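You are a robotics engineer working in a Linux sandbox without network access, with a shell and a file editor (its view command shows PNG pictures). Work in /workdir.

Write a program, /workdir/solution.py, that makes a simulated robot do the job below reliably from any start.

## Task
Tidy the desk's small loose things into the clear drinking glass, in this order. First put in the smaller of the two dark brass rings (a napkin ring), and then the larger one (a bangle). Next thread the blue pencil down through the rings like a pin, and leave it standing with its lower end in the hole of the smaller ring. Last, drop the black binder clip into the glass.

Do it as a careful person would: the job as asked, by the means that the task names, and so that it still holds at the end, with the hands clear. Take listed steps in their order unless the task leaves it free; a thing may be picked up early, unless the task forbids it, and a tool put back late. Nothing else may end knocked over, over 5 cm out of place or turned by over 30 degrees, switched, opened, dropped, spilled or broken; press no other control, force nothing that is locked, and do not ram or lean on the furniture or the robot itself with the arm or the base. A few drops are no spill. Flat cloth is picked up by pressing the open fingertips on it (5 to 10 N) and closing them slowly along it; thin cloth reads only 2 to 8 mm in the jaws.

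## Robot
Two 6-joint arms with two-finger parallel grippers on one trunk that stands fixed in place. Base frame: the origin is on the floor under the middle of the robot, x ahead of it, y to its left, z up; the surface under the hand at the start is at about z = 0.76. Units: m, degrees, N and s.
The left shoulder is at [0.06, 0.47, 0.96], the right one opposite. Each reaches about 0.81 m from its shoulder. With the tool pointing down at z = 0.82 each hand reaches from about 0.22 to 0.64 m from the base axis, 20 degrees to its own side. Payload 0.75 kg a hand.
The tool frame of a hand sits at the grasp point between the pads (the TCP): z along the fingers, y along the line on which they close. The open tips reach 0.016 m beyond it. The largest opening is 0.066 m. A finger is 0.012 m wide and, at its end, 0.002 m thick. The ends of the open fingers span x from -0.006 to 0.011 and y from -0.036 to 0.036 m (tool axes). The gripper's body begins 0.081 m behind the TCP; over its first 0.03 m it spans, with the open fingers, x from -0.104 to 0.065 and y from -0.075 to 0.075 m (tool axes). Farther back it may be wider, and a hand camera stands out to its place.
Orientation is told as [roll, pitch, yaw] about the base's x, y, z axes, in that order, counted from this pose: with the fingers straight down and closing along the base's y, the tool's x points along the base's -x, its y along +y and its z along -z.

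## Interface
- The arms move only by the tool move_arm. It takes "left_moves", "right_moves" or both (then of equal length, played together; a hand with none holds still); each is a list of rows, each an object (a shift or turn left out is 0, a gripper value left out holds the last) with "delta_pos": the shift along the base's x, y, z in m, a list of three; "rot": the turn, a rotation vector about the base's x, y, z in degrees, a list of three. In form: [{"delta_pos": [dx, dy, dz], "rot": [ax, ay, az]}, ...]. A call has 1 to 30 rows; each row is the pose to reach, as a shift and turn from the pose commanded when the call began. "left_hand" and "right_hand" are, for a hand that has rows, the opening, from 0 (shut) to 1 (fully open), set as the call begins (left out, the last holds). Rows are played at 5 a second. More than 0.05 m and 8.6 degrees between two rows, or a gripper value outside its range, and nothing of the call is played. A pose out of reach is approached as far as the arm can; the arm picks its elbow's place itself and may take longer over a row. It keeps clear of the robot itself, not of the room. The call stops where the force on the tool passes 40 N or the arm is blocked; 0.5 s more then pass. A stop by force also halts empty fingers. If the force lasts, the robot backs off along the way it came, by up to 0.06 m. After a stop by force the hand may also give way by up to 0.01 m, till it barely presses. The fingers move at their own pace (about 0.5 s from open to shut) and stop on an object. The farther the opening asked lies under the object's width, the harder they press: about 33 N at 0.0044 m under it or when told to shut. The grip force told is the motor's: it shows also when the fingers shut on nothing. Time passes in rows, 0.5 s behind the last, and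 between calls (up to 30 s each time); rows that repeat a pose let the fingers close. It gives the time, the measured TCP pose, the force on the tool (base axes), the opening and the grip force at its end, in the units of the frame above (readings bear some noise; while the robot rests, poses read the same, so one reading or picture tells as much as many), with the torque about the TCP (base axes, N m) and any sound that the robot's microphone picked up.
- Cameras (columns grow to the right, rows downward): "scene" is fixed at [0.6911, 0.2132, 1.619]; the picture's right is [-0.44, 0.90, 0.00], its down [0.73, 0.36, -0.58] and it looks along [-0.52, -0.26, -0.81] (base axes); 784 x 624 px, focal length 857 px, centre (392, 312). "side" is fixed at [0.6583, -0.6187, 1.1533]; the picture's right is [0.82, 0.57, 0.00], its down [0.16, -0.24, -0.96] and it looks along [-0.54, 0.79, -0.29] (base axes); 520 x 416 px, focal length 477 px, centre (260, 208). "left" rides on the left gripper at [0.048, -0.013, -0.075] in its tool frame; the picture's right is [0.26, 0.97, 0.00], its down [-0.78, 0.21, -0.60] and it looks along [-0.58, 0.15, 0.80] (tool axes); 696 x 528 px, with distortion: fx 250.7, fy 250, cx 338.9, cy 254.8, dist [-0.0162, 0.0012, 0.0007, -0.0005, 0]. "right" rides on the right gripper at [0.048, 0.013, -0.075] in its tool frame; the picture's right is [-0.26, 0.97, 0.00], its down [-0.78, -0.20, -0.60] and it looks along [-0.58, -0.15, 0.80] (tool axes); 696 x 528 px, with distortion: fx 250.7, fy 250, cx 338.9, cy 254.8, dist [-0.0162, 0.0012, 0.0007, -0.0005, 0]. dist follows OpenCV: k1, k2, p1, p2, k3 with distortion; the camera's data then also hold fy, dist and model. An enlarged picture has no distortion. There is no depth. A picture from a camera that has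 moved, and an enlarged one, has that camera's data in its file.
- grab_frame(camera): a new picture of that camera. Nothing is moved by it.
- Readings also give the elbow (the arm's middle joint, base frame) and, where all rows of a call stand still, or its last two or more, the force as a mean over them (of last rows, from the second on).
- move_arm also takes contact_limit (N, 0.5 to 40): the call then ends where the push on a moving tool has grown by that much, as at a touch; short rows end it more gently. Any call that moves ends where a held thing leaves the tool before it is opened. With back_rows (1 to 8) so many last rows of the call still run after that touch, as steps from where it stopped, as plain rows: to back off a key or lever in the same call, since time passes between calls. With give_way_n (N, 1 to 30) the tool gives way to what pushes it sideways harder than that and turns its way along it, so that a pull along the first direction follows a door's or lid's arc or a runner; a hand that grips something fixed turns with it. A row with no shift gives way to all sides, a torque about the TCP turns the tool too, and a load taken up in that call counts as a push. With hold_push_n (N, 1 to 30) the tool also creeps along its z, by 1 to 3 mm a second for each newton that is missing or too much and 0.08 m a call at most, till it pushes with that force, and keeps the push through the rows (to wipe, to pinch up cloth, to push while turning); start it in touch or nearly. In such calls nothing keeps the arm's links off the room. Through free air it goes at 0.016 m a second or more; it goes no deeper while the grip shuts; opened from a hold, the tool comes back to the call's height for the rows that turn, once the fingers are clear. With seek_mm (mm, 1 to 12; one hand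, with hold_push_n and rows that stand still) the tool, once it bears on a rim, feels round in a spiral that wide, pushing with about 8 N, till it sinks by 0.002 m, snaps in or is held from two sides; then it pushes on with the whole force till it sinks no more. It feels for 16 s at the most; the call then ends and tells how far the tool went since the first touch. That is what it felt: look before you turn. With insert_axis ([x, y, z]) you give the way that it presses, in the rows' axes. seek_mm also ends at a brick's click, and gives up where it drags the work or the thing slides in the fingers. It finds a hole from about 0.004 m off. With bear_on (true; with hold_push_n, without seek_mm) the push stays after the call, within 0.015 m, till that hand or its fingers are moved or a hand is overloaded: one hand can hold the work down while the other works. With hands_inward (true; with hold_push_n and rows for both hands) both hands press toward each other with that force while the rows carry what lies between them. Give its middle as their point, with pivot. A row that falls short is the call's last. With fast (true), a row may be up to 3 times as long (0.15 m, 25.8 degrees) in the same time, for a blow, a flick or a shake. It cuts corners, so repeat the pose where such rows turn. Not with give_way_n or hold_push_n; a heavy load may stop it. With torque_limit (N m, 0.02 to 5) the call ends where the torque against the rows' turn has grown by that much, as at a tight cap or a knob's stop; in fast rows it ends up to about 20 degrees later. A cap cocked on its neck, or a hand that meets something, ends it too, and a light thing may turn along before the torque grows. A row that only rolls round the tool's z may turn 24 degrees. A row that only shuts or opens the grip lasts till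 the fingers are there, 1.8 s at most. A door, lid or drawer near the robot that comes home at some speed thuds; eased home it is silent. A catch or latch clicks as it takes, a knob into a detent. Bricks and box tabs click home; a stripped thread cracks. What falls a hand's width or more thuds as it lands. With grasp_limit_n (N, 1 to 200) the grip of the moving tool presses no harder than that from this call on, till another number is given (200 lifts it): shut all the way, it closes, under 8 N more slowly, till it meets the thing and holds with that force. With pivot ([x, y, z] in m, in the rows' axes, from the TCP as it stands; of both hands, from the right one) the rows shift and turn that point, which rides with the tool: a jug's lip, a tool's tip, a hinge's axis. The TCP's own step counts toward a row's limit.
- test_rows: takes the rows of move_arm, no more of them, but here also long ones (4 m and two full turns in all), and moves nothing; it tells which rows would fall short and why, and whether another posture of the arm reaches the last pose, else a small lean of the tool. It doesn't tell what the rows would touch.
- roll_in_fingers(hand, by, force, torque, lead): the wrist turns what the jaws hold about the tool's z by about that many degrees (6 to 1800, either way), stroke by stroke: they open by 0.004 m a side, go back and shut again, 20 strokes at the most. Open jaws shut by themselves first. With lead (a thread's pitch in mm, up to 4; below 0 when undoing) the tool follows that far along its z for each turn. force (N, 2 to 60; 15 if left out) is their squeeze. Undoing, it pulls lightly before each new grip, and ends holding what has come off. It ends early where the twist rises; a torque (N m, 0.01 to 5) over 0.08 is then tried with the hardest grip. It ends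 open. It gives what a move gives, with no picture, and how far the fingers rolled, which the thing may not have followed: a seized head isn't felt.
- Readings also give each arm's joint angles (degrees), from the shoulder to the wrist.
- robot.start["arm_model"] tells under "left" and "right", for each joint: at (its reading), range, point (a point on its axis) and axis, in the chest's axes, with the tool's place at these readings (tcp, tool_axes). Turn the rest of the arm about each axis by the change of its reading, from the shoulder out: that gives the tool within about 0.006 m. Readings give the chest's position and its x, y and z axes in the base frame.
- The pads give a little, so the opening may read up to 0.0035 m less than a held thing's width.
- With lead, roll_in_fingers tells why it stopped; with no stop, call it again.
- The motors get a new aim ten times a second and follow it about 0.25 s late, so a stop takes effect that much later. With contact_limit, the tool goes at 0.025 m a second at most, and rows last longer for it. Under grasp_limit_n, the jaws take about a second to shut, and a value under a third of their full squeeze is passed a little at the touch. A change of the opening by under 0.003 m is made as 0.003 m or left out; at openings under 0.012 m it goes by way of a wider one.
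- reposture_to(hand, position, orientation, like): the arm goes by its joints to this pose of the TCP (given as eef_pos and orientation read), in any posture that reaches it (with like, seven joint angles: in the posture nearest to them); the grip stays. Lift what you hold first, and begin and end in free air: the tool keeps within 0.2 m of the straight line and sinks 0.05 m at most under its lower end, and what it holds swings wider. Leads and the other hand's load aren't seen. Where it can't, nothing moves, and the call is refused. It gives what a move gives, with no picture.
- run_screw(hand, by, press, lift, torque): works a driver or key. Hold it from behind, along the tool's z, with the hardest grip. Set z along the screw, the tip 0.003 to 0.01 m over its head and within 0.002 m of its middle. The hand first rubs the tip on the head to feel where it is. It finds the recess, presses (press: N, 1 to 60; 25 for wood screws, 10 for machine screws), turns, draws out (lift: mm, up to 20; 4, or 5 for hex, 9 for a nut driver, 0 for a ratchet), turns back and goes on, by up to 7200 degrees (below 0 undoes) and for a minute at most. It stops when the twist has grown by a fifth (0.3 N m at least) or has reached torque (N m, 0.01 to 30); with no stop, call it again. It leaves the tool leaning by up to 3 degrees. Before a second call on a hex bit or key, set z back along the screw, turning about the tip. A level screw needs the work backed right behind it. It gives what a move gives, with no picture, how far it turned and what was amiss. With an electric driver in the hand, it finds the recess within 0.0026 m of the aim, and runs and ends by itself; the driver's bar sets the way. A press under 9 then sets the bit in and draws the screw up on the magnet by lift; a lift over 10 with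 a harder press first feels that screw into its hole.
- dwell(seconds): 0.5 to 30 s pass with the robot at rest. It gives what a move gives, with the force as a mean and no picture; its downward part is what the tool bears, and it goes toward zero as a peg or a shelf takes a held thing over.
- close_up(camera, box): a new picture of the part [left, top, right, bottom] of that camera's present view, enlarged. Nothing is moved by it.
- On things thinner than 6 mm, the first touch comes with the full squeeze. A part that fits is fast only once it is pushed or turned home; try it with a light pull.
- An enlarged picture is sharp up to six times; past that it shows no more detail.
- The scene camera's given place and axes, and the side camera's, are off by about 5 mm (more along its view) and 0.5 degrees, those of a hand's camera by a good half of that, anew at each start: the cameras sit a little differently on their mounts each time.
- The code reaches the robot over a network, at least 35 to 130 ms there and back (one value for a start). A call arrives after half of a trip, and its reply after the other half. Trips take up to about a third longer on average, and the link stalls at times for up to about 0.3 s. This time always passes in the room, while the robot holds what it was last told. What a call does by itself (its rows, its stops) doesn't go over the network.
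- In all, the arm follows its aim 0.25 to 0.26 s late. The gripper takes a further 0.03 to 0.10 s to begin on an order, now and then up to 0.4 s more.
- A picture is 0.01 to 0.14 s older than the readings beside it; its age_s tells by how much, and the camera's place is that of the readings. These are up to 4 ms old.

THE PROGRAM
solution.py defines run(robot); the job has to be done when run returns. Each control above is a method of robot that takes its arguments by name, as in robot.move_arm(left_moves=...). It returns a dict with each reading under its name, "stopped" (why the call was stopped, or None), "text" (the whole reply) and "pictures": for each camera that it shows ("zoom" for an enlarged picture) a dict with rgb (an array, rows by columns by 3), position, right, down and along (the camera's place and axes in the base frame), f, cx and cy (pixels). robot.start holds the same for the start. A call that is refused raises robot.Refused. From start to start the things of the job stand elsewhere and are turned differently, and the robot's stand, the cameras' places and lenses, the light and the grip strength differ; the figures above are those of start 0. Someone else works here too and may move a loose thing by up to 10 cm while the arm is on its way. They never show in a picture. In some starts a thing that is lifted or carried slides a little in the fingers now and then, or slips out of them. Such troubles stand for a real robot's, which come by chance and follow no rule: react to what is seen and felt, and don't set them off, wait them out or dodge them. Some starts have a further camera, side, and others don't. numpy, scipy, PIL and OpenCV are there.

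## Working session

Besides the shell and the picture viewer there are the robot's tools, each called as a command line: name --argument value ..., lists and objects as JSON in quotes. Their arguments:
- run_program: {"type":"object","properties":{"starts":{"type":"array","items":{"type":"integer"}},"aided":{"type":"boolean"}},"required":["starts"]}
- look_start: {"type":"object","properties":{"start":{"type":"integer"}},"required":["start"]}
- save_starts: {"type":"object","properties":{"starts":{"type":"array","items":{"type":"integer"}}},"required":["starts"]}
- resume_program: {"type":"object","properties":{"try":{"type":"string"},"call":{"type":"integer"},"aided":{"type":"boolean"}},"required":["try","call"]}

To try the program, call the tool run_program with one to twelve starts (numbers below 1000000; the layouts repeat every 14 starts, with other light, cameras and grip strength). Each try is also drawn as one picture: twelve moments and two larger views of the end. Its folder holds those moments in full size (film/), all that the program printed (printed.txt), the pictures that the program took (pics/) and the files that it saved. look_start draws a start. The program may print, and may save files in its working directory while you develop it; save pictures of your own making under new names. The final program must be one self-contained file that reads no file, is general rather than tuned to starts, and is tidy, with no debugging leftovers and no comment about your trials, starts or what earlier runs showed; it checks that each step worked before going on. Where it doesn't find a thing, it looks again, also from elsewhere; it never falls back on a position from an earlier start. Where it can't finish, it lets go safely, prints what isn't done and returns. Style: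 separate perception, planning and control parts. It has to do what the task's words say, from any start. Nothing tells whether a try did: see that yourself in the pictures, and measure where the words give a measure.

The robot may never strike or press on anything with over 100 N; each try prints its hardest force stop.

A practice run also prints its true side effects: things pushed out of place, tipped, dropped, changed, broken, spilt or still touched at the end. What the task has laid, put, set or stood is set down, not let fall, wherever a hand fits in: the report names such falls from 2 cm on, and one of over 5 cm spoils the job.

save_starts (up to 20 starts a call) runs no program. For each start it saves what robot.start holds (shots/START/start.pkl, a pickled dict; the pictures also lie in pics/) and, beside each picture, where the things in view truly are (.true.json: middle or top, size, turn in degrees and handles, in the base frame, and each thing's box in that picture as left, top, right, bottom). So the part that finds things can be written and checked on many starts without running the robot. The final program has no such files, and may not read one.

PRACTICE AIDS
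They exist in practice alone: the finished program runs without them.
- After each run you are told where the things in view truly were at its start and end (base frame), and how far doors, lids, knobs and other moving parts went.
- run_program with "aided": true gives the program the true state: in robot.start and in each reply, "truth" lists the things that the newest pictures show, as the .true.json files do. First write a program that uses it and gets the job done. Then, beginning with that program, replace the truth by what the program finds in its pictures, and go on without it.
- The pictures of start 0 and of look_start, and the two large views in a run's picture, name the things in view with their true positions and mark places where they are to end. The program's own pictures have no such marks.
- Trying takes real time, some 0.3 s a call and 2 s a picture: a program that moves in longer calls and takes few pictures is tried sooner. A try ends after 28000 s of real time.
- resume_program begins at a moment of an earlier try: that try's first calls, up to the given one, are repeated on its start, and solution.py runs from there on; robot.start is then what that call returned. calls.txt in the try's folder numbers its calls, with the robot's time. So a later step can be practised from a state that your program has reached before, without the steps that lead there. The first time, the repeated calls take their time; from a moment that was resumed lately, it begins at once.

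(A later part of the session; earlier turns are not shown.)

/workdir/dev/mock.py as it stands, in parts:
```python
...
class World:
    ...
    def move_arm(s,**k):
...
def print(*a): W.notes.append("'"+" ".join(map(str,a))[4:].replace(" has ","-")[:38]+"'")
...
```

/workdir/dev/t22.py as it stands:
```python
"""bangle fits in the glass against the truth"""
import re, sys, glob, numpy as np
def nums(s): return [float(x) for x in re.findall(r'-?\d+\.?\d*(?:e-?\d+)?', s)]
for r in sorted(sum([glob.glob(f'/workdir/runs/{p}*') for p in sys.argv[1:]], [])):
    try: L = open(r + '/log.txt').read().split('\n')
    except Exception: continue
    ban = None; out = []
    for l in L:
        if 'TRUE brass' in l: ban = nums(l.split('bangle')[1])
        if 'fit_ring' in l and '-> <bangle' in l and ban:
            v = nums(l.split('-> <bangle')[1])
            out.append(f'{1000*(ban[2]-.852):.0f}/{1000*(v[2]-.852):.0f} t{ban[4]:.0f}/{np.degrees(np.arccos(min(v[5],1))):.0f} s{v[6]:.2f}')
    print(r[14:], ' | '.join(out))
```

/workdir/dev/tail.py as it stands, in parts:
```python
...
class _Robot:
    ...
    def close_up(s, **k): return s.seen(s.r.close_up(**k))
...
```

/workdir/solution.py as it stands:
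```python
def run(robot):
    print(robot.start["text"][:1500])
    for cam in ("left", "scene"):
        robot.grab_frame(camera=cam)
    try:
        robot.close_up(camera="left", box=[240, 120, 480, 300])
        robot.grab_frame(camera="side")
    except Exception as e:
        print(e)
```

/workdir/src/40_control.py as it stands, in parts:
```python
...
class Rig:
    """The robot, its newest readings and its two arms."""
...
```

```bash
cd /workdir; python dev/t22.py 02 030 2>&1 | grep -v '^[0-9a-z_]* $' | cut -c1-150
```

```text
022_start0 -18/-26 t31/28 s0.61
022_start4 -18/-18 t39/40 s0.61
023_start0 -5/-4 t35/37 s0.62
023_start2 -18/-16 t31/32 s0.60
023_start3 -3/-8 t29/28 s0.67
023_start4 -17/-19 t33/35 s0.63
023_start5 -17/-12 t34/33 s0.65
023_start6 -28/-30 t82/83 s0.43
024_start21 -7/-11 t37/37 s0.41 | -7/-2 t31/31 s0.48 | -7/-6 t31/31 s0.48 | -7/-3 t31/31 s0.48 | -7/-5 t31/32 s0.73 | -7/-3 t31/33 s0.68 | -7/-4 t31/3
024_start22 -16/-6 t34/31 s0.44 | -17/-18 t29/31 s0.48 | -17/-20 t26/28 s0.48 | -17/-20 t26/28 s0.48 | -17/-19 t26/35 s0.39 | -17/-18 t26/24 s0.41 | -
024_start23 -17/-21 t35/36 s0.47 | -17/-18 t29/28 s0.64 | -18/-17 t29/28 s0.64 | -18/-18 t29/28 s0.64 | -18/-18 t29/28 s0.51 | -18/-18 t29/28 s0.53 | 
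024_start24 -4/-9 t36/37 s0.61 | -15/-15 t20/20 s0.65 | -15/-16 t19/20 s0.65 | -15/-15 t18/20 s0.65 | -15/-14 t18/20 s0.58 | -15/-15 t18/18 s0.55 | -1
024_start25 -17/-21 t47/47 s0.49 | -17/-17 t30/31 s0.57 | -17/-17 t30/28 s0.57 | -17/-17 t30/28 s0.57 | -17/-15 t30/27 s0.47 | -18/-14 t30/22 s0.46 | 
024_start26 -3/-13 t27/28 s0.59 | -16/-14 t21/23 s0.69 | -16/-17 t20/20 s0.69 | -16/-18 t19/22 s0.69 | -16/-18 t19/20 s0.57 | -16/-17 t19/20 s0.58 | -
025_start27 -5/-3 t34/34 s0.61 | -5/-4 t34/35 s0.56 | -20/-18 t50/49 s0.46 | -24/-25 t38/42 s0.55
025_start28 -16/-15 t54/56 s0.62 | -17/-16 t31/31 s0.65 | -17/-16 t31/32 s0.49 | -18/-17 t31/28 s0.56 | -18/-16 t27/24 s0.53
025_start29 -20/-19 t58/57 s0.39 | -20/-19 t58/56 s0.41 | -20/-19 t58/57 s0.40 | -20/-19 t58/57 s0.35 | -20/-19 t58/57 s0.38 | -20/-22 t58/68 s0.40
025_start30 -18/-16 t43/39 s0.48 | -18/-16 t42/41 s0.53 | -18/-17 t42/41 s0.53 | -18/-17 t42/41 s0.48 | -18/-18 t42/41 s0.46 | -18/-16 t42/34 s0.38
025_start31 -17/-16 t33/31 s0.53 | -17/-16 t33/33 s0.49
025_start32 -2/-2 t31/28 s0.68 | -2/-2 t30/28 s0.60 | -28/-28 t77/70 s0.45 | -28/-30 t77/70 s0.56
025_start33 -17/-15 t58/61 s0.55 | -18/-17 t48/46 s0.48 | -18/-16 t48/46 s0.46 | -18/-17 t48/47 s0.41 | -18/-17 t48/48 s0.42 | -18/-35 t48/65 s0.46
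025_start34 -18/-17 t34/33 s0.52 | -18/-17 t34/35 s0.48 | -18/-17 t33/88 s0.35
025_start35 -17/-17 t35/35 s0.48
025_start36 -18/-17 t33/33 s0.58 | -18/-16 t33/33 s0.52 | -18/-22 t33/33 s0.57 | -18/-18 t33/33 s0.60 | -18/-16 t33/33 s0.48 | -18/-20 t33/33 s0.48
025_start37 -17/-18 t43/41 s0.47 | -17/-16 t30/31 s0.62 | -17/-18 t30/31 s0.57 | -18/-17 t30/32 s0.55 | -18/-16 t29/30 s0.41
025_start38 -3/3 t33/27 s0.46 | -3/-1 t33/31 s0.46 | -28/6 t86/82 s0.27
026_start39 -17/-13 t35/33 s0.50 | -17/-15 t35/33 s0.49 | -17/-15 t35/35 s0.48 | -17/-14 t35/35 s0.48 | -18/-15 t35/35 s0.47 | -21/-21 t42/41 s0.53 | 
026_start40 -7/-7 t27/23 s0.54 | -7/-8 t27/26 s0.53 | -18/-18 t28/27 s0.47 | -18/-17 t28/28 s0.55
026_start41 -18/-17 t36/34 s0.53 | -18/-18 t36/34 s0.50 | -18/-18 t36/34 s0.46 | -18/-17 t36/32 s0.49
026_start42 -7/-5 t33/34 s0.62 | -7/-6 t33/32 s0.49 | -7/-6 t33/32 s0.47 | -7/-6 t33/30 s0.62 | -15/-17 t45/49 s0.44
026_start43 -5/-3 t28/22 s0.53 | -5/-2 t28/20 s0.51 | -20/-18 t31/32 s0.44 | -20/-19 t31/30 s0.38
026_start44 -18/-19 t36/37 s0.53 | -18/-20 t36/36 s0.46 | -18/-22 t36/37 s0.51 | -18/-17 t36/37 s0.51 | -18/-15 t36/34 s0.52
028_start40 -7/-6 t27/26 s0.68 | -16/-14 t24/22 s0.61 | -16/-15 t24/22 s0.49 | -16/-16 t24/23 s0.49 | -16/-16 t24/23 s0.56
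029_start45 -12/-8 t25/27 s0.53 | -16/-15 t25/23 s0.53 | -16/-17 t25/23 s0.51 | -16/-13 t25/22 s0.49 | -16/-17 t25/28 s0.48 | -17/-9 t23/49 s0.38 | -1
029_start46 -17/-17 t34/37 s0.49 | -17/-17 t34/34 s0.45 | -18/-17 t34/35 s0.48 | -18/-21 t34/42 s0.51 | -18/-19 t34/34 s0.47 | -18/-17 t34/36 s0.49 | 
029_start47 -17/-15 t37/35 s0.60 | -17/-15 t37/35 s0.61 | -17/-16 t36/35 s0.58 | -17/-15 t36/33 s0.54 | -17/-16 t36/36 s0.53 | -17/-16 t36/35 s0.54 | 
029_start48 -10/-9 t34/34 s0.55 | -17/-14 t38/35 s0.56 | -17/-16 t38/35 s0.46 | -18/-16 t38/36 s0.44 | -18/-17 t38/35 s0.54 | -18/-13 t38/75 s0.27 | -
029_start49 -3/-3 t26/26 s0.61 | -3/-2 t21/20 s0.61 | -4/-3 t20/18 s0.61 | -4/-2 t20/16 s0.52 | -19/-18 t26/23 s0.54 | -19/-18 t26/26 s0.56 | -19/-18 
029_start50 -6/-5 t25/26 s0.55 | -7/-6 t15/16 s0.55 | -15/-14 t17/20 s0.52 | -15/-15 t17/18 s0.46 | -15/-15 t17/16 s0.45 | -15/-12 t17/20 s0.49 | -15/
030_start51 -18/-18 t26/26 s0.53 | -18/-18 t26/26 s0.53 | -18/-17 t26/26 s0.47 | -18/-17 t26/24 s0.46
030_start52 -4/-4 t34/33 s0.42 | -23/-13 t66/54 s0.33 | -23/-14 t67/57 s0.36 | -23/-15 t67/56 s0.38 | -23/-15 t67/57 s0.41 | -23/-27 t67/65 s0.44
030_start53 -17/-15 t36/32 s0.57 | -17/-16 t36/37 s0.59 | -17/-17 t36/37 s0.64 | -18/-17 t36/37 s0.59 | -20/-21 t35/40 s0.55 | -21/-23 t34/40 s0.56
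030_start54 -18/-16 t35/37 s0.42 | -18/-17 t35/39 s0.52 | -18/-15 t35/39 s0.41 | -18/-18 t35/39 s0.56
030_start55 -17/-17 t39/39 s0.56 | -18/-18 t27/28 s0.57 | -18/-17 t27/26 s0.52 | -18/-18 t27/27 s0.51 | -18/-16 t27/27 s0.52
030_start56 -17/-16 t33/32 s0.50 | -17/-16 t33/37 s0.58 | -19/-17 t33/37 s0.58 | -19/-18 t33/37 s0.58
```

```bash
cd /workdir; cp bak/solution_run031.py solution.py; ls runs/032_start58/pics | tail -12; python - <<'E'
from PIL import Image
import glob
fs=sorted(glob.glob('/workdir/runs/032_start58/pics/*.png'))[-4:]
print(fs)
W,H=640,500
im=Image.new('RGB',(W*2,H*2))
for i,f in enumerate(fs):
    im.paste(Image.open(f).resize((W,H)),((i%2)*W,(i//2)*H))
im.save('/workdir/v/a.png')
E
```

```text
237_left.json
237_left.png
238_scene.json
238_scene.png
239_zoom.json
239_zoom.png
240_side.json
240_side.png
['/workdir/runs/032_start58/pics/237_left.png', '/workdir/runs/032_start58/pics/238_scene.png', '/workdir/runs/032_start58/pics/239_zoom.png', '/workdir/runs/032_start58/pics/240_side.png']
```

View /workdir/v/a.png

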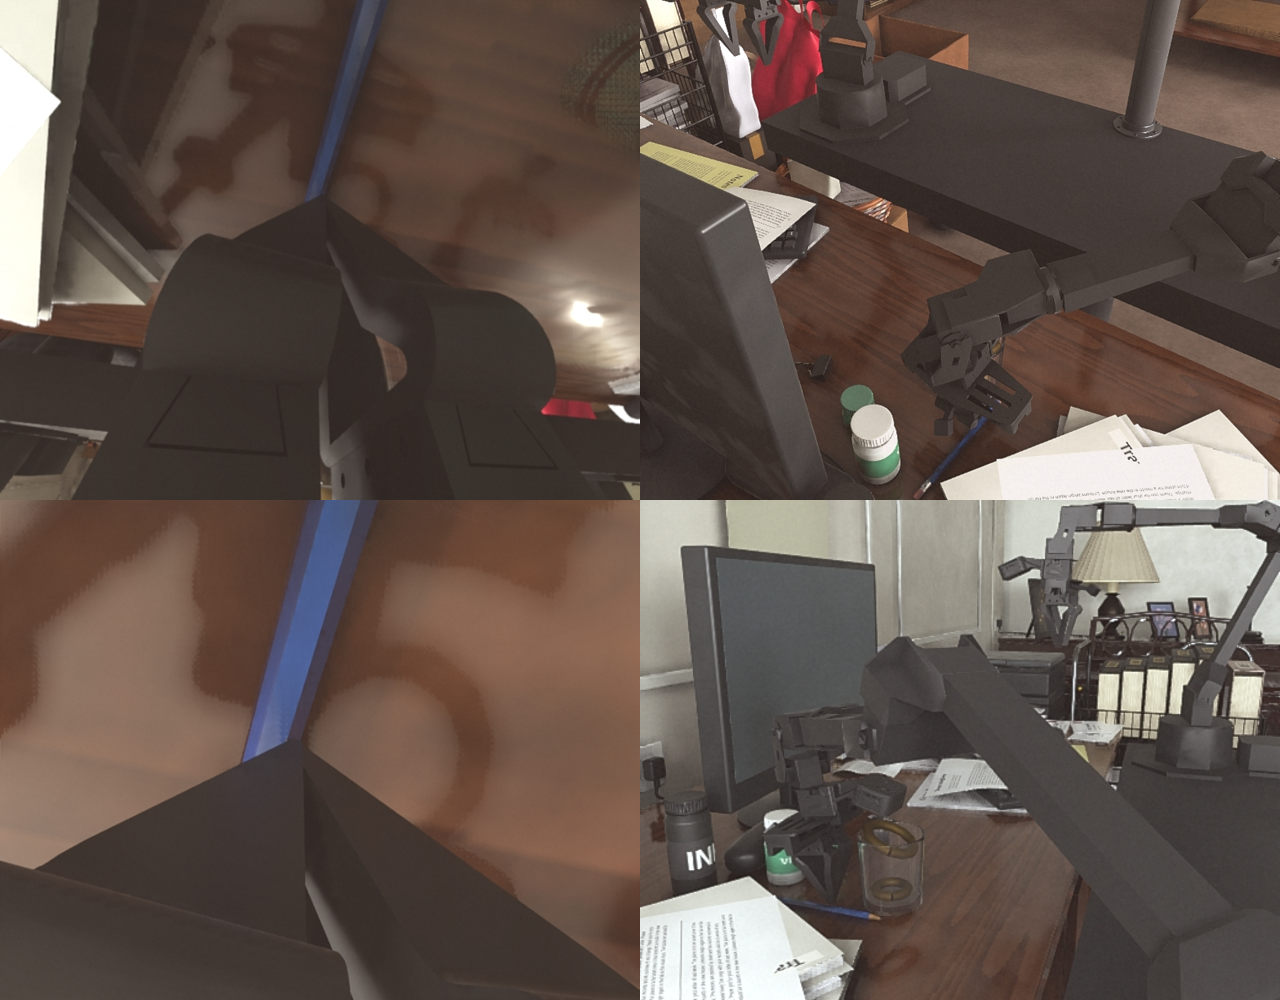

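```bash
cd /workdir; cat src/00_base.py src/40_control.py > solution.py; cat >> solution.py <<'E'

def run(robot):
    np.set_printoptions(precision=4, suppress=True, linewidth=200)
    rig = Rig(robot) if "arm_model" in robot.start else None
    r = robot.start
    print(r["left_eef_pos"], r["left_wrist_force"], r["left_joint angles"])
    for i in range(11):
        r = robot.move_arm(left_moves=[{"delta_pos": [0, 0, -0.004]}])
        print(r["left_eef_pos"], r["left_wrist_force"], r["left_moment"], r["left_joint angles"], r["left_orientation"])
        if i in (4, 8): robot.close_up(camera="side", box=[80, 190, 260, 360])
        if r["left_wrist_force"][2] > 22: break
E
```

```text
(no output)
```

resume_program --try "031_start58" --call 195

```text
start 58: the program ran to its end; ended at 303 s after 13 calls; force stops 0; side effects: tumbler is still touched; picture: runs/033_start58/film.png
truly, at the start (base frame, m): napkin ring middle [0.265, 0.001, 0.766], turned 59.0 degrees; tumbler middle [0.418, 0.05, 0.806], turned 180.0 degrees; brass bangle middle [0.271, -0.223, 0.766], turned -155.0 degrees; pencil middle [0.404, 0.125, 0.764], turned 177.0 degrees; binder clip middle [0.52, -0.136, 0.768], turned -154.0 degrees; monitor middle [0.7, -0.215, 0.975], turned -88.0 degrees; lid middle [0.575, 0.03, 0.844], turned -90.0 degrees; lid middle [0.54, -0.03, 0.799], turned -90.0 degrees; usb stick middle [0.54, -0.2, 0.764], turned -20.0 degrees; letter middle [0.41, -0.445, 0.787], its own corners [[0.273, -0.368, 0.79], [0.301, -0.555, 0.77], [0.547, -0.522, 0.789], [0.518, -0.335, 0.766]], 100% lying open; vitamin bottle middle [0.575, 0.03, 0.804], turned -90.0 degrees; stapled manual middle [0.425, -0.41, 0.763], turned -82.0 degrees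; balm jar middle [0.54, -0.03, 0.781], turned -90.0 degrees; stapled report middle [0.5, 0.32, 0.773], turned -70.0 degrees; file folder middle [0.51, 0.326, 0.781], turned 14.0 degrees; file folder middle [0.55, 0.302, 0.798], turned 58.0 degrees
truly, at the end (base frame, m): napkin ring middle [0.418, 0.047, 0.778], turned 115.0 degrees; tumbler middle [0.416, 0.049, 0.806], turned 178.0 degrees; brass bangle middle [0.416, 0.049, 0.846], turned 110.0 degrees; pencil middle [0.497, 0.092, 0.764], turned 178.0 degrees; binder clip middle [0.52, -0.136, 0.768], turned -154.0 degrees; vitamin bottle middle [0.575, 0.03, 0.804], turned -90.0 degrees; balm jar middle [0.54, -0.03, 0.781], turned -90.0 degrees; lid middle [0.575, 0.03, 0.844], turned -90.0 degrees; lid middle [0.54, -0.03, 0.799], turned -90.0 degrees; ink bottle middle [0.67, 0.09, 0.821], turned -90.0 degrees; glasses case middle [0.65, -0.03, 0.78], turned -80.0 degrees; lid middle [0.67, 0.09, 0.879], turned -90.0 degrees; file folder middle [0.55, 0.302, 0.798], turned 58.0 degrees; stapled report middle [0.5, 0.32, 0.773], turned -70.0 degrees; file folder middle [0.51, 0.326, 0.781], turned 14.0 degrees; stapled report middle [0.54, 0.32, 0.79], turned -30.0 degrees
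truly, parts that move: computer eject key slides from 0 (shut) to 3 (open) mm: -0 at the start, -0 to -0 on the way, -0 at the end; keyboard enter key slides from 0 (shut) to 3 (open) mm: -0 at the start, -0 to -0 on the way, -0 at the end; keyboard print key slides from 0 (shut) to 3 (open) mm: -0 at the start, -0 to -0 on the way, -0 at the end
[0.472, 0.093, 0.7998] [5.8, -5.4, 1.6] [39.0, 64.8, 0.0, 33.0, 9.8, 92.9, -143.2]
[0.4721, 0.0926, 0.7998] [-4.9, 4.5, 2.4] [0.23, 0.25, -0.06] [39.0, 64.8, 0.0, 33.0, 9.8, 92.8, -143.2] [1.5, -14.3, 178.1]
[0.4727, 0.0913, 0.7981] [1.7, -0.6, 4.4] [0.27, 0.26, -0.07] [39.1, 65.0, 0.0, 32.9, 9.8, 92.3, -143.2] [1.7, -14.1, 178.0]
[0.4733, 0.0904, 0.7967] [5.9, -3.9, 5.3] [0.26, 0.26, -0.02] [39.1, 65.0, 0.0, 33.0, 9.8, 91.8, -143.2] [1.9, -13.8, 178.1]
[0.4735, 0.09, 0.7935] [6.6, -4.9, 4.6] [0.23, 0.29, -0.07] [39.1, 65.3, 0.0, 33.1, 9.8, 91.4, -143.2] [1.9, -13.7, 178.1]
[0.4725, 0.0906, 0.7877] [9.3, -6.2, 3.9] [0.29, 0.2, -0.05] [39.1, 65.4, 0.0, 34.1, 9.8, 90.4, -143.6] [2.0, -13.8, 177.8]
[0.4722, 0.0908, 0.7839] [9.2, -6.1, 4.8] [0.3, 0.24, -0.03] [39.1, 65.4, 0.0, 34.8, 9.8, 89.7, -143.8] [2.0, -13.7, 177.8]
[0.472, 0.0907, 0.7825] [-2.2, 3.0, 7.4] [0.29, 0.26, -0.03] [39.1, 65.5, 0.0, 34.8, 9.8, 89.6, -143.8] [2.0, -13.8, 177.8]
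[0.472, 0.0906, 0.7824] [-6.0, 6.7, 11.6] [0.29, 0.29, -0.07] [39.1, 65.5, 0.0, 34.8, 9.9, 89.6, -143.8] [2.0, -13.8, 177.8]
[0.4721, 0.0903, 0.7823] [-10.0, 9.7, 13.8] [0.33, 0.3, -0.08] [39.1, 65.5, 0.0, 34.8, 9.9, 89.5, -143.9] [2.1, -13.8, 177.7]
[0.4724, 0.0901, 0.7823] [12.4, -7.7, 20.2] [0.32, 0.31, -0.1] [39.1, 65.5, 0.0, 34.8, 10.0, 89.4, -144.1] [2.3, -13.7, 177.5]
[0.4725, 0.09, 0.7823] [2.0, 1.3, 24.5] [0.37, 0.38, -0.13] [39.1, 65.5, 0.0, 34.8, 10.0, 89.3, -144.2] [2.4, -13.7, 177.4]
```

```bash
cd /workdir; cp bak/solution_run031.py solution.py; grep -v move_arm runs/031_start61/calls.txt | tr '\n' ';'; echo; ls runs/031_start61/pics/*.png | xargs -n1 basename | tr '\n' ' '
```

```text
3 3.5 s grab_frame;4 3.7 s grab_frame;5 4.0 s grab_frame;8 8.1 s grab_frame;9 8.3 s grab_frame;10 8.4 s grab_frame;15 45.8 s grab_frame;18 53.2 s grab_frame;20 54.6 s grab_frame;21 54.8 s grab_frame;38 74.0 s grab_frame;40 75.2 s grab_frame;45 79.1 s grab_frame;58 96.9 s close_up;59 97.4 s close_up;62 103.5 s grab_frame;65 112.5 s grab_frame;67 113.9 s grab_frame;68 114.1 s grab_frame;87 139.3 s grab_frame;89 140.5 s grab_frame;94 144.6 s grab_frame;103 157.4 s close_up;104 158.0 s close_up;107 164.0 s grab_frame;110 171.8 s grab_frame;112 173.3 s grab_frame;113 173.5 s grab_frame;128 190.6 s grab_frame;132 204.5 s grab_frame;134 205.9 s grab_frame;135 206.1 s grab_frame;156 235.6 s close_up;157 236.3 s close_up;159 239.1 s close_up;160 239.9 s close_up;164 244.5 s close_up;165 245.4 s close_up;174 253.4 s close_up;175 254.3 s close_up;183 261.7 s close_up;184 262.6 s close_up;190 277.0 s close_up;191 277.7 s close_up;194 284.6 s grab_frame;198 303.0 s grab_frame;200 304.9 s grab_frame;201 305.4 s grab_frame;236 350.7 s grab_frame;239 367.5 s grab_frame;241 369.3 s grab_frame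;242 369.8 s grab_frame;256 387.8 s grab_frame;258 389.2 s grab_frame;262 392.7 s grab_frame;267 396.2 s grab_frame;278 412.8 s grab_frame;281 419.6 s close_up;282 420.5 s close_up;
000_left.png 000_right.png 000_scene.png 000_side.png 003_scene.png 004_left.png 005_right.png 008_scene.png 009_left.png 010_right.png 017_scene.png 021_right.png 023_right.png 024_scene.png 044_right.png 046_right.png 052_right.png 068_zoom.png 069_zoom.png 073_scene.png 077_right.png 079_right.png 080_scene.png 102_right.png 104_right.png 110_right.png 120_zoom.png 121_zoom.png 125_scene.png 128_left.png 131_left.png 132_scene.png 148_scene.png 153_left.png 155_left.png 156_scene.png 179_zoom.png 180_zoom.png 182_zoom.png 183_zoom.png 188_zoom.png 189_zoom.png 198_zoom.png 199_zoom.png 208_zoom.png 209_zoom.png 216_zoom.png 217_zoom.png 220_scene.png 225_right.png 227_right.png 228_scene.png 265_scene.png 268_right.png 271_right.png 272_scene.png 286_right.png 288_right.png 293_right.png 298_right.png 310_scene.png 313_zoom.png 314_zoom.png 
```

View /workdir/runs/031_start61/film.png

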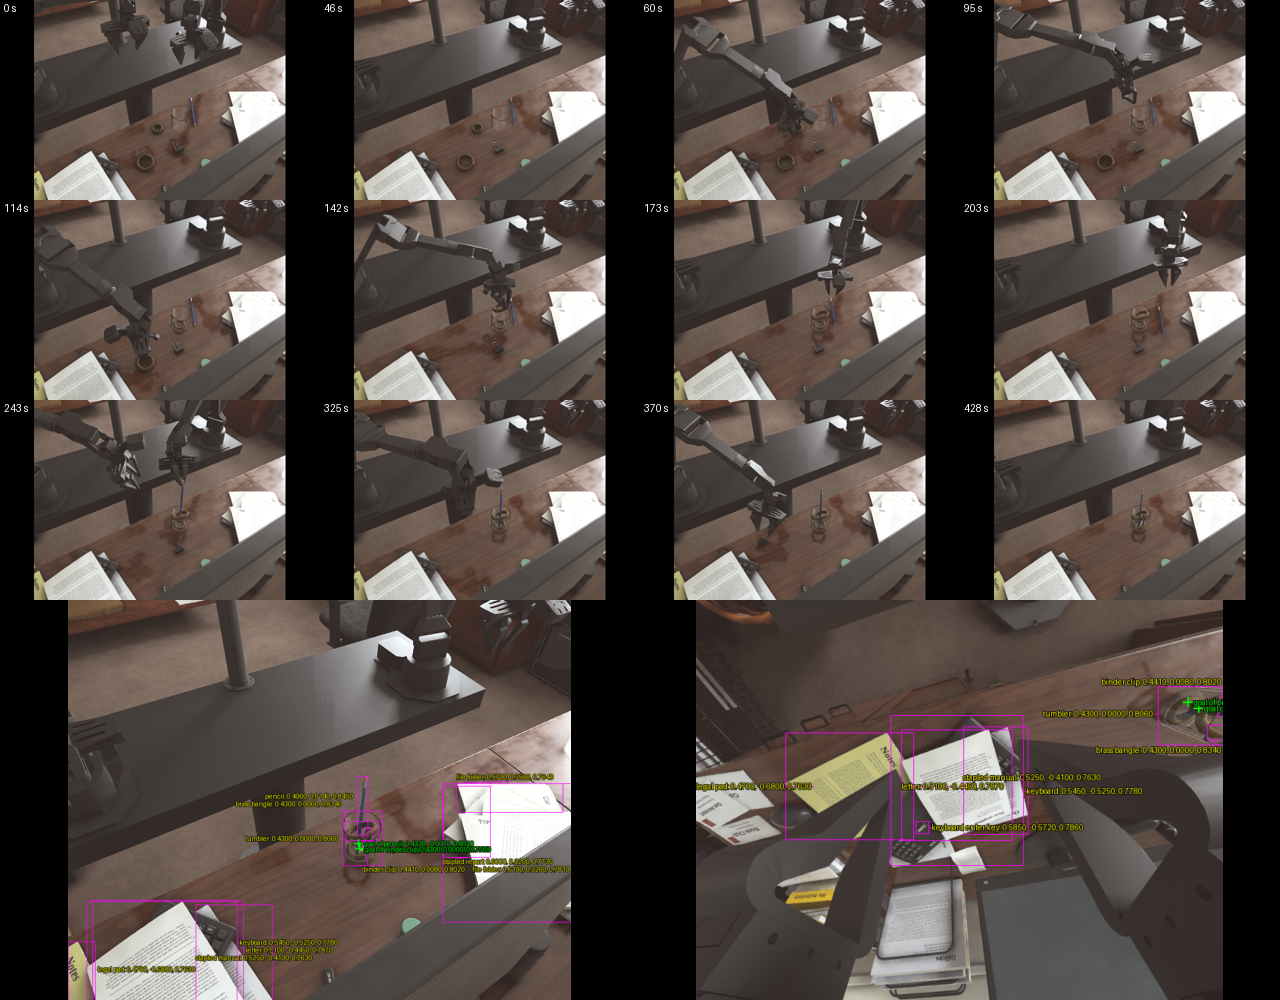

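```bash
cd /workdir; ls runs/031_start61/film; python - <<'E'
from PIL import Image
fs=['128_left','131_left','153_left','155_left']
W,H=522,396
im=Image.new('RGB',(W*2,H*2))
for i,f in enumerate(fs):
    im.paste(Image.open(f'runs/031_start61/pics/{f}.png').resize((W,H)),((i%2)*W,(i//2)*H))
im.save('v/a.png')
E
for f in 128 131 153 155; do cat runs/031_start61/pics/${f}_left.json | cut -c1-150; done; sed -n 113,150p runs/031_start61/calls.txt | tr '\n' ';'
```

```text
00_0s.png
01_46s.png
02_60s.png
03_95s.png
04_114s.png
05_142s.png
06_173s.png
07_203s.png
08_243s.png
09_325s.png
10_370s.png
11_428s.png
{"position": [0.2749, 0.1602, 0.9501], "right": [0.2761, 0.9582, -0.0753], "down": [0.6991, -0.1465, 0.6998], "along": [0.6596, -0.2457, -0.7104], "f"
{"position": [0.2862, 0.1506, 0.8922], "right": [0.2501, 0.9655, -0.0723], "down": [0.7031, -0.1298, 0.6991], "along": [0.6655, -0.2257, -0.7114], "f"
{"position": [0.3987, 0.152, 0.9655], "right": [-0.2638, -0.9574, 0.1175], "down": [-0.9022, 0.288, 0.321], "along": [-0.3412, -0.0213, -0.9397], "f":
{"position": [0.4105, 0.1473, 0.9089], "right": [-0.2492, -0.9613, 0.1172], "down": [-0.9065, 0.2741, 0.321], "along": [-0.3407, -0.0262, -0.9398], "f
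113 173.5 s grab_frame;114 174.6 s move_arm;115 175.4 s move_arm;116 176.2 s move_arm;117 177.0 s move_arm;118 178.1 s move_arm;119 178.9 s move_arm;120 179.7 s move_arm;121 180.5 s move_arm;122 181.4 s move_arm;123 182.2 s move_arm;124 183.4 s move_arm;125 185.4 s move_arm;126 189.1 s move_arm;127 190.5 s move_arm;128 190.6 s grab_frame;129 200.5 s move_arm;130 202.9 s move_arm;131 204.3 s move_arm;132 204.5 s grab_frame;133 205.8 s move_arm;134 205.9 s grab_frame;135 206.1 s grab_frame;136 207.2 s move_arm;137 208.0 s move_arm;138 208.8 s move_arm;139 209.7 s move_arm;140 210.8 s move_arm;141 211.6 s move_arm;142 212.4 s move_arm;143 213.3 s move_arm;144 214.1 s move_arm;145 214.9 s move_arm;146 215.8 s move_arm;147 216.6 s move_arm;148 217.5 s move_arm;149 218.7 s move_arm;150 219.9 s move_arm;
```

View /workdir/v/a.png

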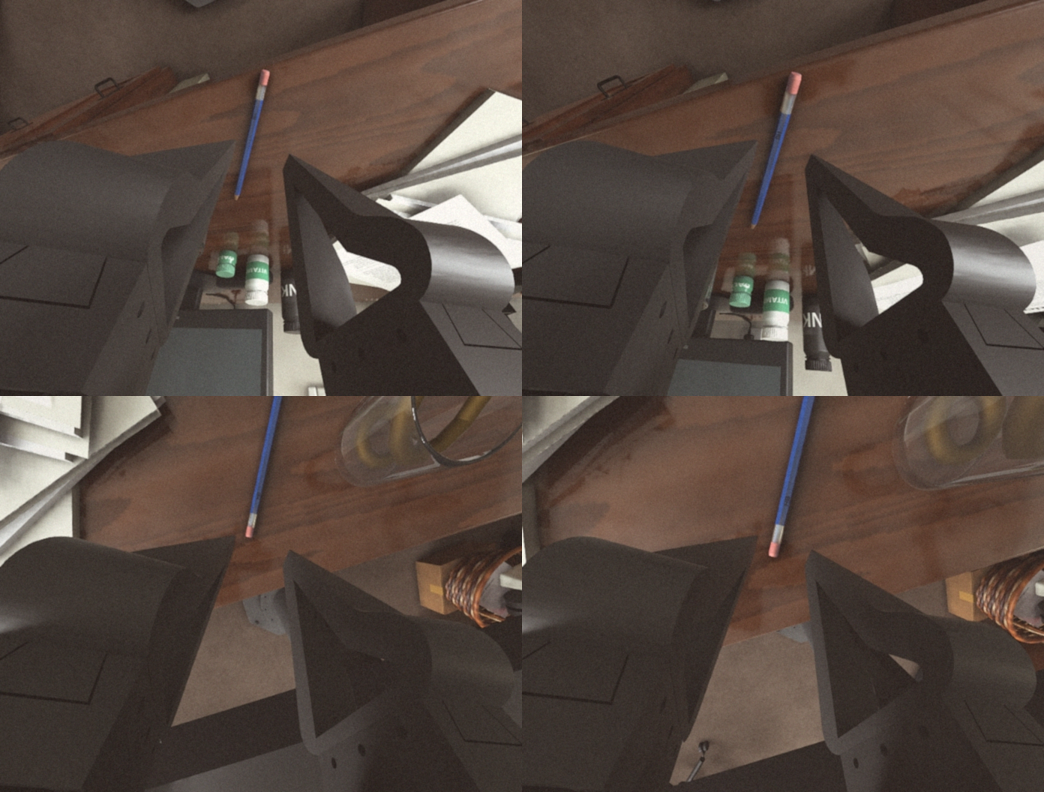

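```bash
cd /workdir; for r in 024_start24 029_start50; do echo "=== $r"; awk '/def push_line|def pushing|def needs_mending|def push_down|def caught|def sticks/{p=1} p{print} /^$/{ if(p&&prev!~/"""/&&prev!~/\.$/) p=0} {prev=$0}' runs/$r/solution.py | cut -c1-140; done; for r in 028_start40 029_start45 029_start48 029_start49 029_start50; do echo "== $r"; grep -E "TRUE (brass|tumbler)|push_down|feel.*0\.8[0-9]" runs/$r/log.txt | cut -c1-150 | head -14; done
```

```text
=== 024_start24
=== 029_start50
    def push_line(self, kind):
        """The places through which the fingertips push a thing down, the jaws' opening, and the thing's high side.

        The clip is pushed through the bangle, a steep bangle round by its high side, and another at both its sides.
        """
        things = self.room.things
        centre = at_height(things[GLASS].point, things[BANGLE].point[2])
        high = -unit(things[BANGLE if kind == BANGLE else PENCIL].way * LEVEL)
        if kind == CLIP:
            clip = things[CLIP].point
            return np.linspace(clip + 0.045 * UP, (at_height(clip, centre[2]) + centre) / 2, 5), 0.0, high
        slant = angle_between(things[BANGLE].way, UP)
        if slant < BANGLE_TOO_STEEP:
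            return np.linspace(centre + 0.022 * UP, at_height(centre, BANGLE_SEAT_Z), 5), 0.048, high
        slants = np.radians(np.linspace(slant + 27, 22, 5))[:, None]
        return centre + 0.028 * np.cos(slants) * high + 0.027 * np.sin(slants) * UP, 0.0, high

    def pushing(self, arm, kind):
        """The best way for a hand to push a thing down: its jaws' line lies level across the thing's slope."""
        tips, gap, high = self.push_line(kind)
        yaw, lean = grid(YAWS, [4, 12, 20]).T
        axes = turn(lean[:, None] * np.cross(high, UP)) @ tool_axes(yaw, 0)
        inward = tips - (axes @ TIP)[:, None]
        base = ((lean - 10) / 10) ** 2 + (20 if gap else 1) * (heading(yaw + 90) @ high) ** 2
        cost = self.cost(arm, inward[:, -2 if gap else -1], axes, gap, base, margin=0.002, skip=BANGLE, hollow=True)
        return self.entry(arm, inward, axes, cost, gap)

    def push_down(self, kind):
        """Push down a bangle or a clip that sticks up in the mouth of the glass, as far as it goes with ease."""
        self.park()
        arm = min(self.rig.arms.values(), key=lambda arm: self.planner.pushing(arm, kind).cost)
        goal = self.hover(arm, partial(self.planner.pushing, arm, kind), self.planner.push_line(kind)[1])
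        try:
            arm.line(goal.inward[0], goal.axes, step=0.008)
            arm.trim(goal.inward[0])
            arm.feel(goal.inward[1:])
        finally:
            arm.rise(0.015)
            self.back_out(arm, goal)

    def needs_mending(self, kind):
        """Whether a thing in the glass has to be handled again; a stray pencil is first looked at from elsewhere.

        The bangle and the clip may catch in the mouth, and the bangle may stand too steeply for the rest to pass.
        """
        if kind == PENCIL:
            if self.pencil_strays():
                self.inspect(RING, by_far_hand=True)
            return self.pencil_strays()
        thing = self.room.things[kind]
        steep = kind == BANGLE and angle_between(thing.way, UP) >= BANGLE_TOO_STEEP
        return steep or kind != RING and thing.point[2] > RIM_Z - 0.012

== 028_start40
 167.0   TRUE tumbler [0.33, 0.099, 0.806] -88.0 0
 167.0   TRUE brass bangle [0.33, 0.101, 0.845] -122.0 27
 311.1 feel [arr(4, 3)] -> True | [0.3274 0.0976 0.8582] gap 0.0473 F [ 2. -4.  2.]
 314.6 push_down [bangle] -> None 
 319.1   TRUE tumbler [0.331, 0.1, 0.806] -88.0 0
 319.1   TRUE brass bangle [0.331, 0.1, 0.836] -127.0 24
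== 029_start45
   2.9   TRUE tumbler [0.396, 0.072, 0.806] 77.0 0
   2.9   TRUE brass bangle [0.422, -0.054, 0.766] -98.0 0
  96.1   TRUE tumbler [0.396, 0.072, 0.806] 76.0 0
 137.4   TRUE brass bangle [0.4, -0.016, 0.927] 128.0 33
 138.6   TRUE brass bangle [0.401, 0.007, 0.898] 128.0 33
 142.7   TRUE brass bangle [0.393, 0.07, 0.885] 128.0 32
 146.1   TRUE brass bangle [0.397, 0.074, 0.88] 129.0 33
 161.1   TRUE brass bangle [0.396, 0.073, 0.84] 125.0 25
 189.2 feel [arr(4, 3)] -> True | [0.3992 0.0741 0.8565] gap 0.0479 F [ 13. -15.   2.]
 192.7 push_down [bangle] -> None 
 196.3   TRUE brass bangle [0.396, 0.072, 0.836] 122.0 25
 348.8   TRUE brass bangle [0.396, 0.072, 0.835] 122.0 23
== 029_start48
   3.2   TRUE tumbler [0.329, 0.085, 0.806] -99.0 0
   3.2   TRUE brass bangle [0.447, -0.111, 0.766] -78.0 0
 155.3   TRUE brass bangle [0.252, 0.045, 0.927] 150.0 33
 156.5   TRUE brass bangle [0.268, 0.057, 0.906] 150.0 33
 159.7   TRUE brass bangle [0.331, 0.083, 0.889] 150.0 33
 172.4   TRUE tumbler [0.33, 0.085, 0.806] -100.0 0
 172.4   TRUE brass bangle [0.331, 0.085, 0.842] 151.0 34
 203.1 feel [arr(4, 3)] -> True | [0.3237 0.0684 0.8648] gap 0.0474 F [ 1. -3.  1.]
 206.5 push_down [bangle] -> None 
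 211.6   TRUE tumbler [0.33, 0.085, 0.806] -99.0 0
 211.6   TRUE brass bangle [0.331, 0.086, 0.835] 154.0 38
 289.4 feel [] -> False | [0.2871 0.0942 0.8924] gap 0.0060 F [-3.  5.  9.]
 303.6   TRUE brass bangle [0.331, 0.086, 0.834] 154.0 38
 365.6   TRUE brass bangle [0.331, 0.085, 0.834] 154.0 38
== 029_start49
   3.2   TRUE tumbler [0.368, -0.033, 0.806] 45.0 0
   3.2   TRUE brass bangle [0.516, -0.162, 0.766] 43.0 0
 100.5   TRUE tumbler [0.368, -0.033, 0.806] 46.0 0
 140.8   TRUE brass bangle [0.282, -0.028, 0.925] -163.0 33
 142.1   TRUE brass bangle [0.3, -0.028, 0.903] -163.0 34
 146.4   TRUE brass bangle [0.366, -0.036, 0.886] -163.0 33
 164.3   TRUE brass bangle [0.368, -0.033, 0.849] -163.0 26
 193.7 feel [arr(4, 3)] -> True | [ 0.3621 -0.0315  0.8742] gap 0.0475 F [-1.  0. -2.]
 197.1 push_down [bangle] -> None 
 206.5   TRUE brass bangle [0.368, -0.033, 0.849] -163.0 21
 238.6 feel [arr(4, 3)] -> True | [ 0.3634 -0.0311  0.874 ] gap 0.0477 F [ 8. 12.  2.]
 241.9 push_down [bangle] -> None 
 251.9   TRUE brass bangle [0.368, -0.033, 0.848] -163.0 20
 425.2   TRUE brass bangle [0.369, -0.033, 0.833] -169.0 26
== 029_start50
   3.0   TRUE tumbler [0.453, 0.099, 0.806] 178.0 0
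   3.0   TRUE brass bangle [0.372, -0.116, 0.766] -123.0 0
 225.5   TRUE brass bangle [0.376, 0.062, 0.913] 42.0 33
 226.8   TRUE brass bangle [0.39, 0.066, 0.898] 42.0 33
 230.2   TRUE brass bangle [0.452, 0.097, 0.882] 43.0 33
 248.1   TRUE tumbler [0.453, 0.099, 0.806] 177.0 0
 248.1   TRUE brass bangle [0.453, 0.099, 0.846] 41.0 25
 274.1 feel [arr(4, 3)] -> True | [0.4528 0.0904 0.8678] gap 0.0473 F [ 7. -6.  2.]
 277.4 push_down [bangle] -> None 
 281.0   TRUE brass bangle [0.454, 0.098, 0.845] 40.0 15
 312.8 feel [arr(4, 3)] -> True | [0.4542 0.0915 0.8569] gap 0.0473 F [ 0. -0. -1.]
 316.3 push_down [bangle] -> None 
 320.3   TRUE tumbler [0.457, 0.102, 0.806] 172.0 0
 320.3   TRUE brass bangle [0.457, 0.102, 0.837] 39.0 17
```

```bash
cd /workdir; for r in 024_start21 024_start24 024_start26 025_start27 025_start32 025_start38 026_start40 026_start42 026_start43; do echo "== $r"; grep -E "TRUE (brass|tumbler).*0\.8[0-5]|level|tuck|push|nudge|mend" runs/$r/log.txt | cut -c1-140 | tail -n +2| head -9; done; grep -n "def " runs/024_start24/solution.py | sed -n '/class Planner/,$p' | head -0; grep -n -i "def .*\(level\|push\|tuck\|nudge\|press\|flatt\)" runs/024_start24/solution.py runs/026_start40/solution.py
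```

```text
== 024_start21
  70.6   TRUE tumbler [0.368, -0.033, 0.806] 46.0 0
 123.8   TRUE brass bangle [0.369, -0.033, 0.845] -154.0 37
 131.8 levelling [left] -> Pose([ 0.3838 -0.0314  0.8637] yaw 190 p -20 c4.9) 
 131.8 levelling [right] -> Pose([ 0.3858 -0.0311  0.8646] yaw 190 p -12 c1.7) 
 131.8 levelling [right] -> Pose([ 0.3858 -0.0311  0.8646] yaw 190 p -12 c1.7) 
 155.9 level_bangle [] -> None 
 160.5   TRUE tumbler [0.368, -0.033, 0.806] 45.0 0
 160.5   TRUE brass bangle [0.369, -0.033, 0.845] -155.0 31
 168.4 levelling [left] -> Pose([ 0.3839 -0.0287  0.8731] yaw 181 p -20 c4.6) 
== 024_start24
 129.1   TRUE brass bangle [0.429, 0.076, 0.848] -175.0 36
 135.3 levelling [left] -> Pose([0.4398 0.0924 0.867 ] yaw 170 p -0 c3.4) 
 135.3 levelling [right] -> Pose([0.4448 0.092  0.8671] yaw 0 p 1 cinf) 
 135.3 levelling [left] -> Pose([0.4398 0.0924 0.867 ] yaw 170 p -0 c3.4) 
 163.5 level_bangle [] -> None 
 168.4   TRUE tumbler [0.428, 0.075, 0.806] -12.0 0
 168.4   TRUE brass bangle [0.428, 0.075, 0.837] -173.0 20
 175.0 levelling [left] -> Pose([0.4105 0.083  0.8612] yaw 60 p -1 c5.2) 
 175.0 levelling [right] -> Pose([0.4097 0.0818 0.8614] yaw 360 p -4 cinf) 
== 024_start26
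 134.0   TRUE brass bangle [0.33, 0.102, 0.849] -2.0 27
 140.7 levelling [left] -> Pose([0.3359 0.1207 0.864 ] yaw 90 p 12 c2.6) 
 140.7 levelling [right] -> Pose([0.3386 0.1205 0.8638] yaw 0 p 0 cinf) 
 140.7 levelling [left] -> Pose([0.3359 0.1207 0.864 ] yaw 90 p 12 c2.6) 
 163.9 level_bangle [] -> None 
 170.2   TRUE brass bangle [0.33, 0.1, 0.836] -1.0 21
 175.0 levelling [left] -> Pose([0.355  0.1099 0.8627] yaw 10 p 12 c1.7) 
 175.0 levelling [right] -> Pose([0.3573 0.1098 0.8626] yaw 0 p 4 cinf) 
 175.0 levelling [left] -> Pose([0.355  0.1099 0.8627] yaw 10 p 12 c1.7) 
== 025_start27
 132.7   TRUE brass bangle [0.362, 0.026, 0.847] 66.0 34
 201.4   TRUE brass bangle [0.361, 0.026, 0.832] 80.0 50
 357.4   TRUE tumbler [0.366, 0.026, 0.806] 100.0 0
 357.4   TRUE brass bangle [0.367, 0.026, 0.828] 73.0 38
== 025_start32
 129.4   TRUE brass bangle [0.33, 0.1, 0.85] -26.0 31
 176.8   TRUE tumbler [0.314, 0.096, 0.806] -77.0 0
 176.8   TRUE brass bangle [0.314, 0.096, 0.85] -13.0 30
 199.1   TRUE brass bangle [0.314, 0.097, 0.824] -3.0 77
== 025_start38
 127.3   TRUE tumbler [0.428, 0.074, 0.806] -11.0 0
 127.3   TRUE brass bangle [0.427, 0.074, 0.849] 12.0 33
 185.2   TRUE brass bangle [0.428, 0.074, 0.849] 11.0 33
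 192.1   TRUE brass bangle [0.428, 0.074, 0.849] 12.0 33
 208.7   TRUE brass bangle [0.429, 0.074, 0.824] -47.0 86
== 026_start40
 158.3   TRUE tumbler [0.33, 0.099, 0.806] -88.0 0
 158.3   TRUE brass bangle [0.33, 0.101, 0.845] -122.0 27
 241.6   TRUE brass bangle [0.33, 0.1, 0.834] -130.0 28
== 026_start42
  92.3   TRUE tumbler [0.389, 0.004, 0.806] 70.0 0
 143.4   TRUE tumbler [0.388, 0.001, 0.806] 68.0 0
 143.4   TRUE brass bangle [0.389, 0.001, 0.845] -159.0 33
 426.6 pushing [left binder clip] -> Pose([0.3748 0.0031 0.8623] yaw 160 p 4 cinf) 
 426.6 pushing [right binder clip] -> Pose([0.3764 0.0013 0.8623] yaw 169 p 11 c3.2) 
 426.6 pushing [right binder clip] -> Pose([0.3764 0.0013 0.8623] yaw 169 p 11 c3.2) 
 455.7 push_down [binder clip] -> None 
 460.4   TRUE brass bangle [0.39, 0.001, 0.837] -157.0 45
== 026_start43
 161.8   TRUE brass bangle [0.328, 0.035, 0.847] -135.0 28
 299.8   TRUE brass bangle [0.328, 0.035, 0.832] -132.0 31
runs/024_start24/solution.py:1403:    def levelling(self, arm):
runs/024_start24/solution.py:1852:    def level_bangle(self):
runs/026_start40/solution.py:1484:    def pushing(self, arm, kind):
runs/026_start40/solution.py:1941:    def push_down(self, kind):
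```

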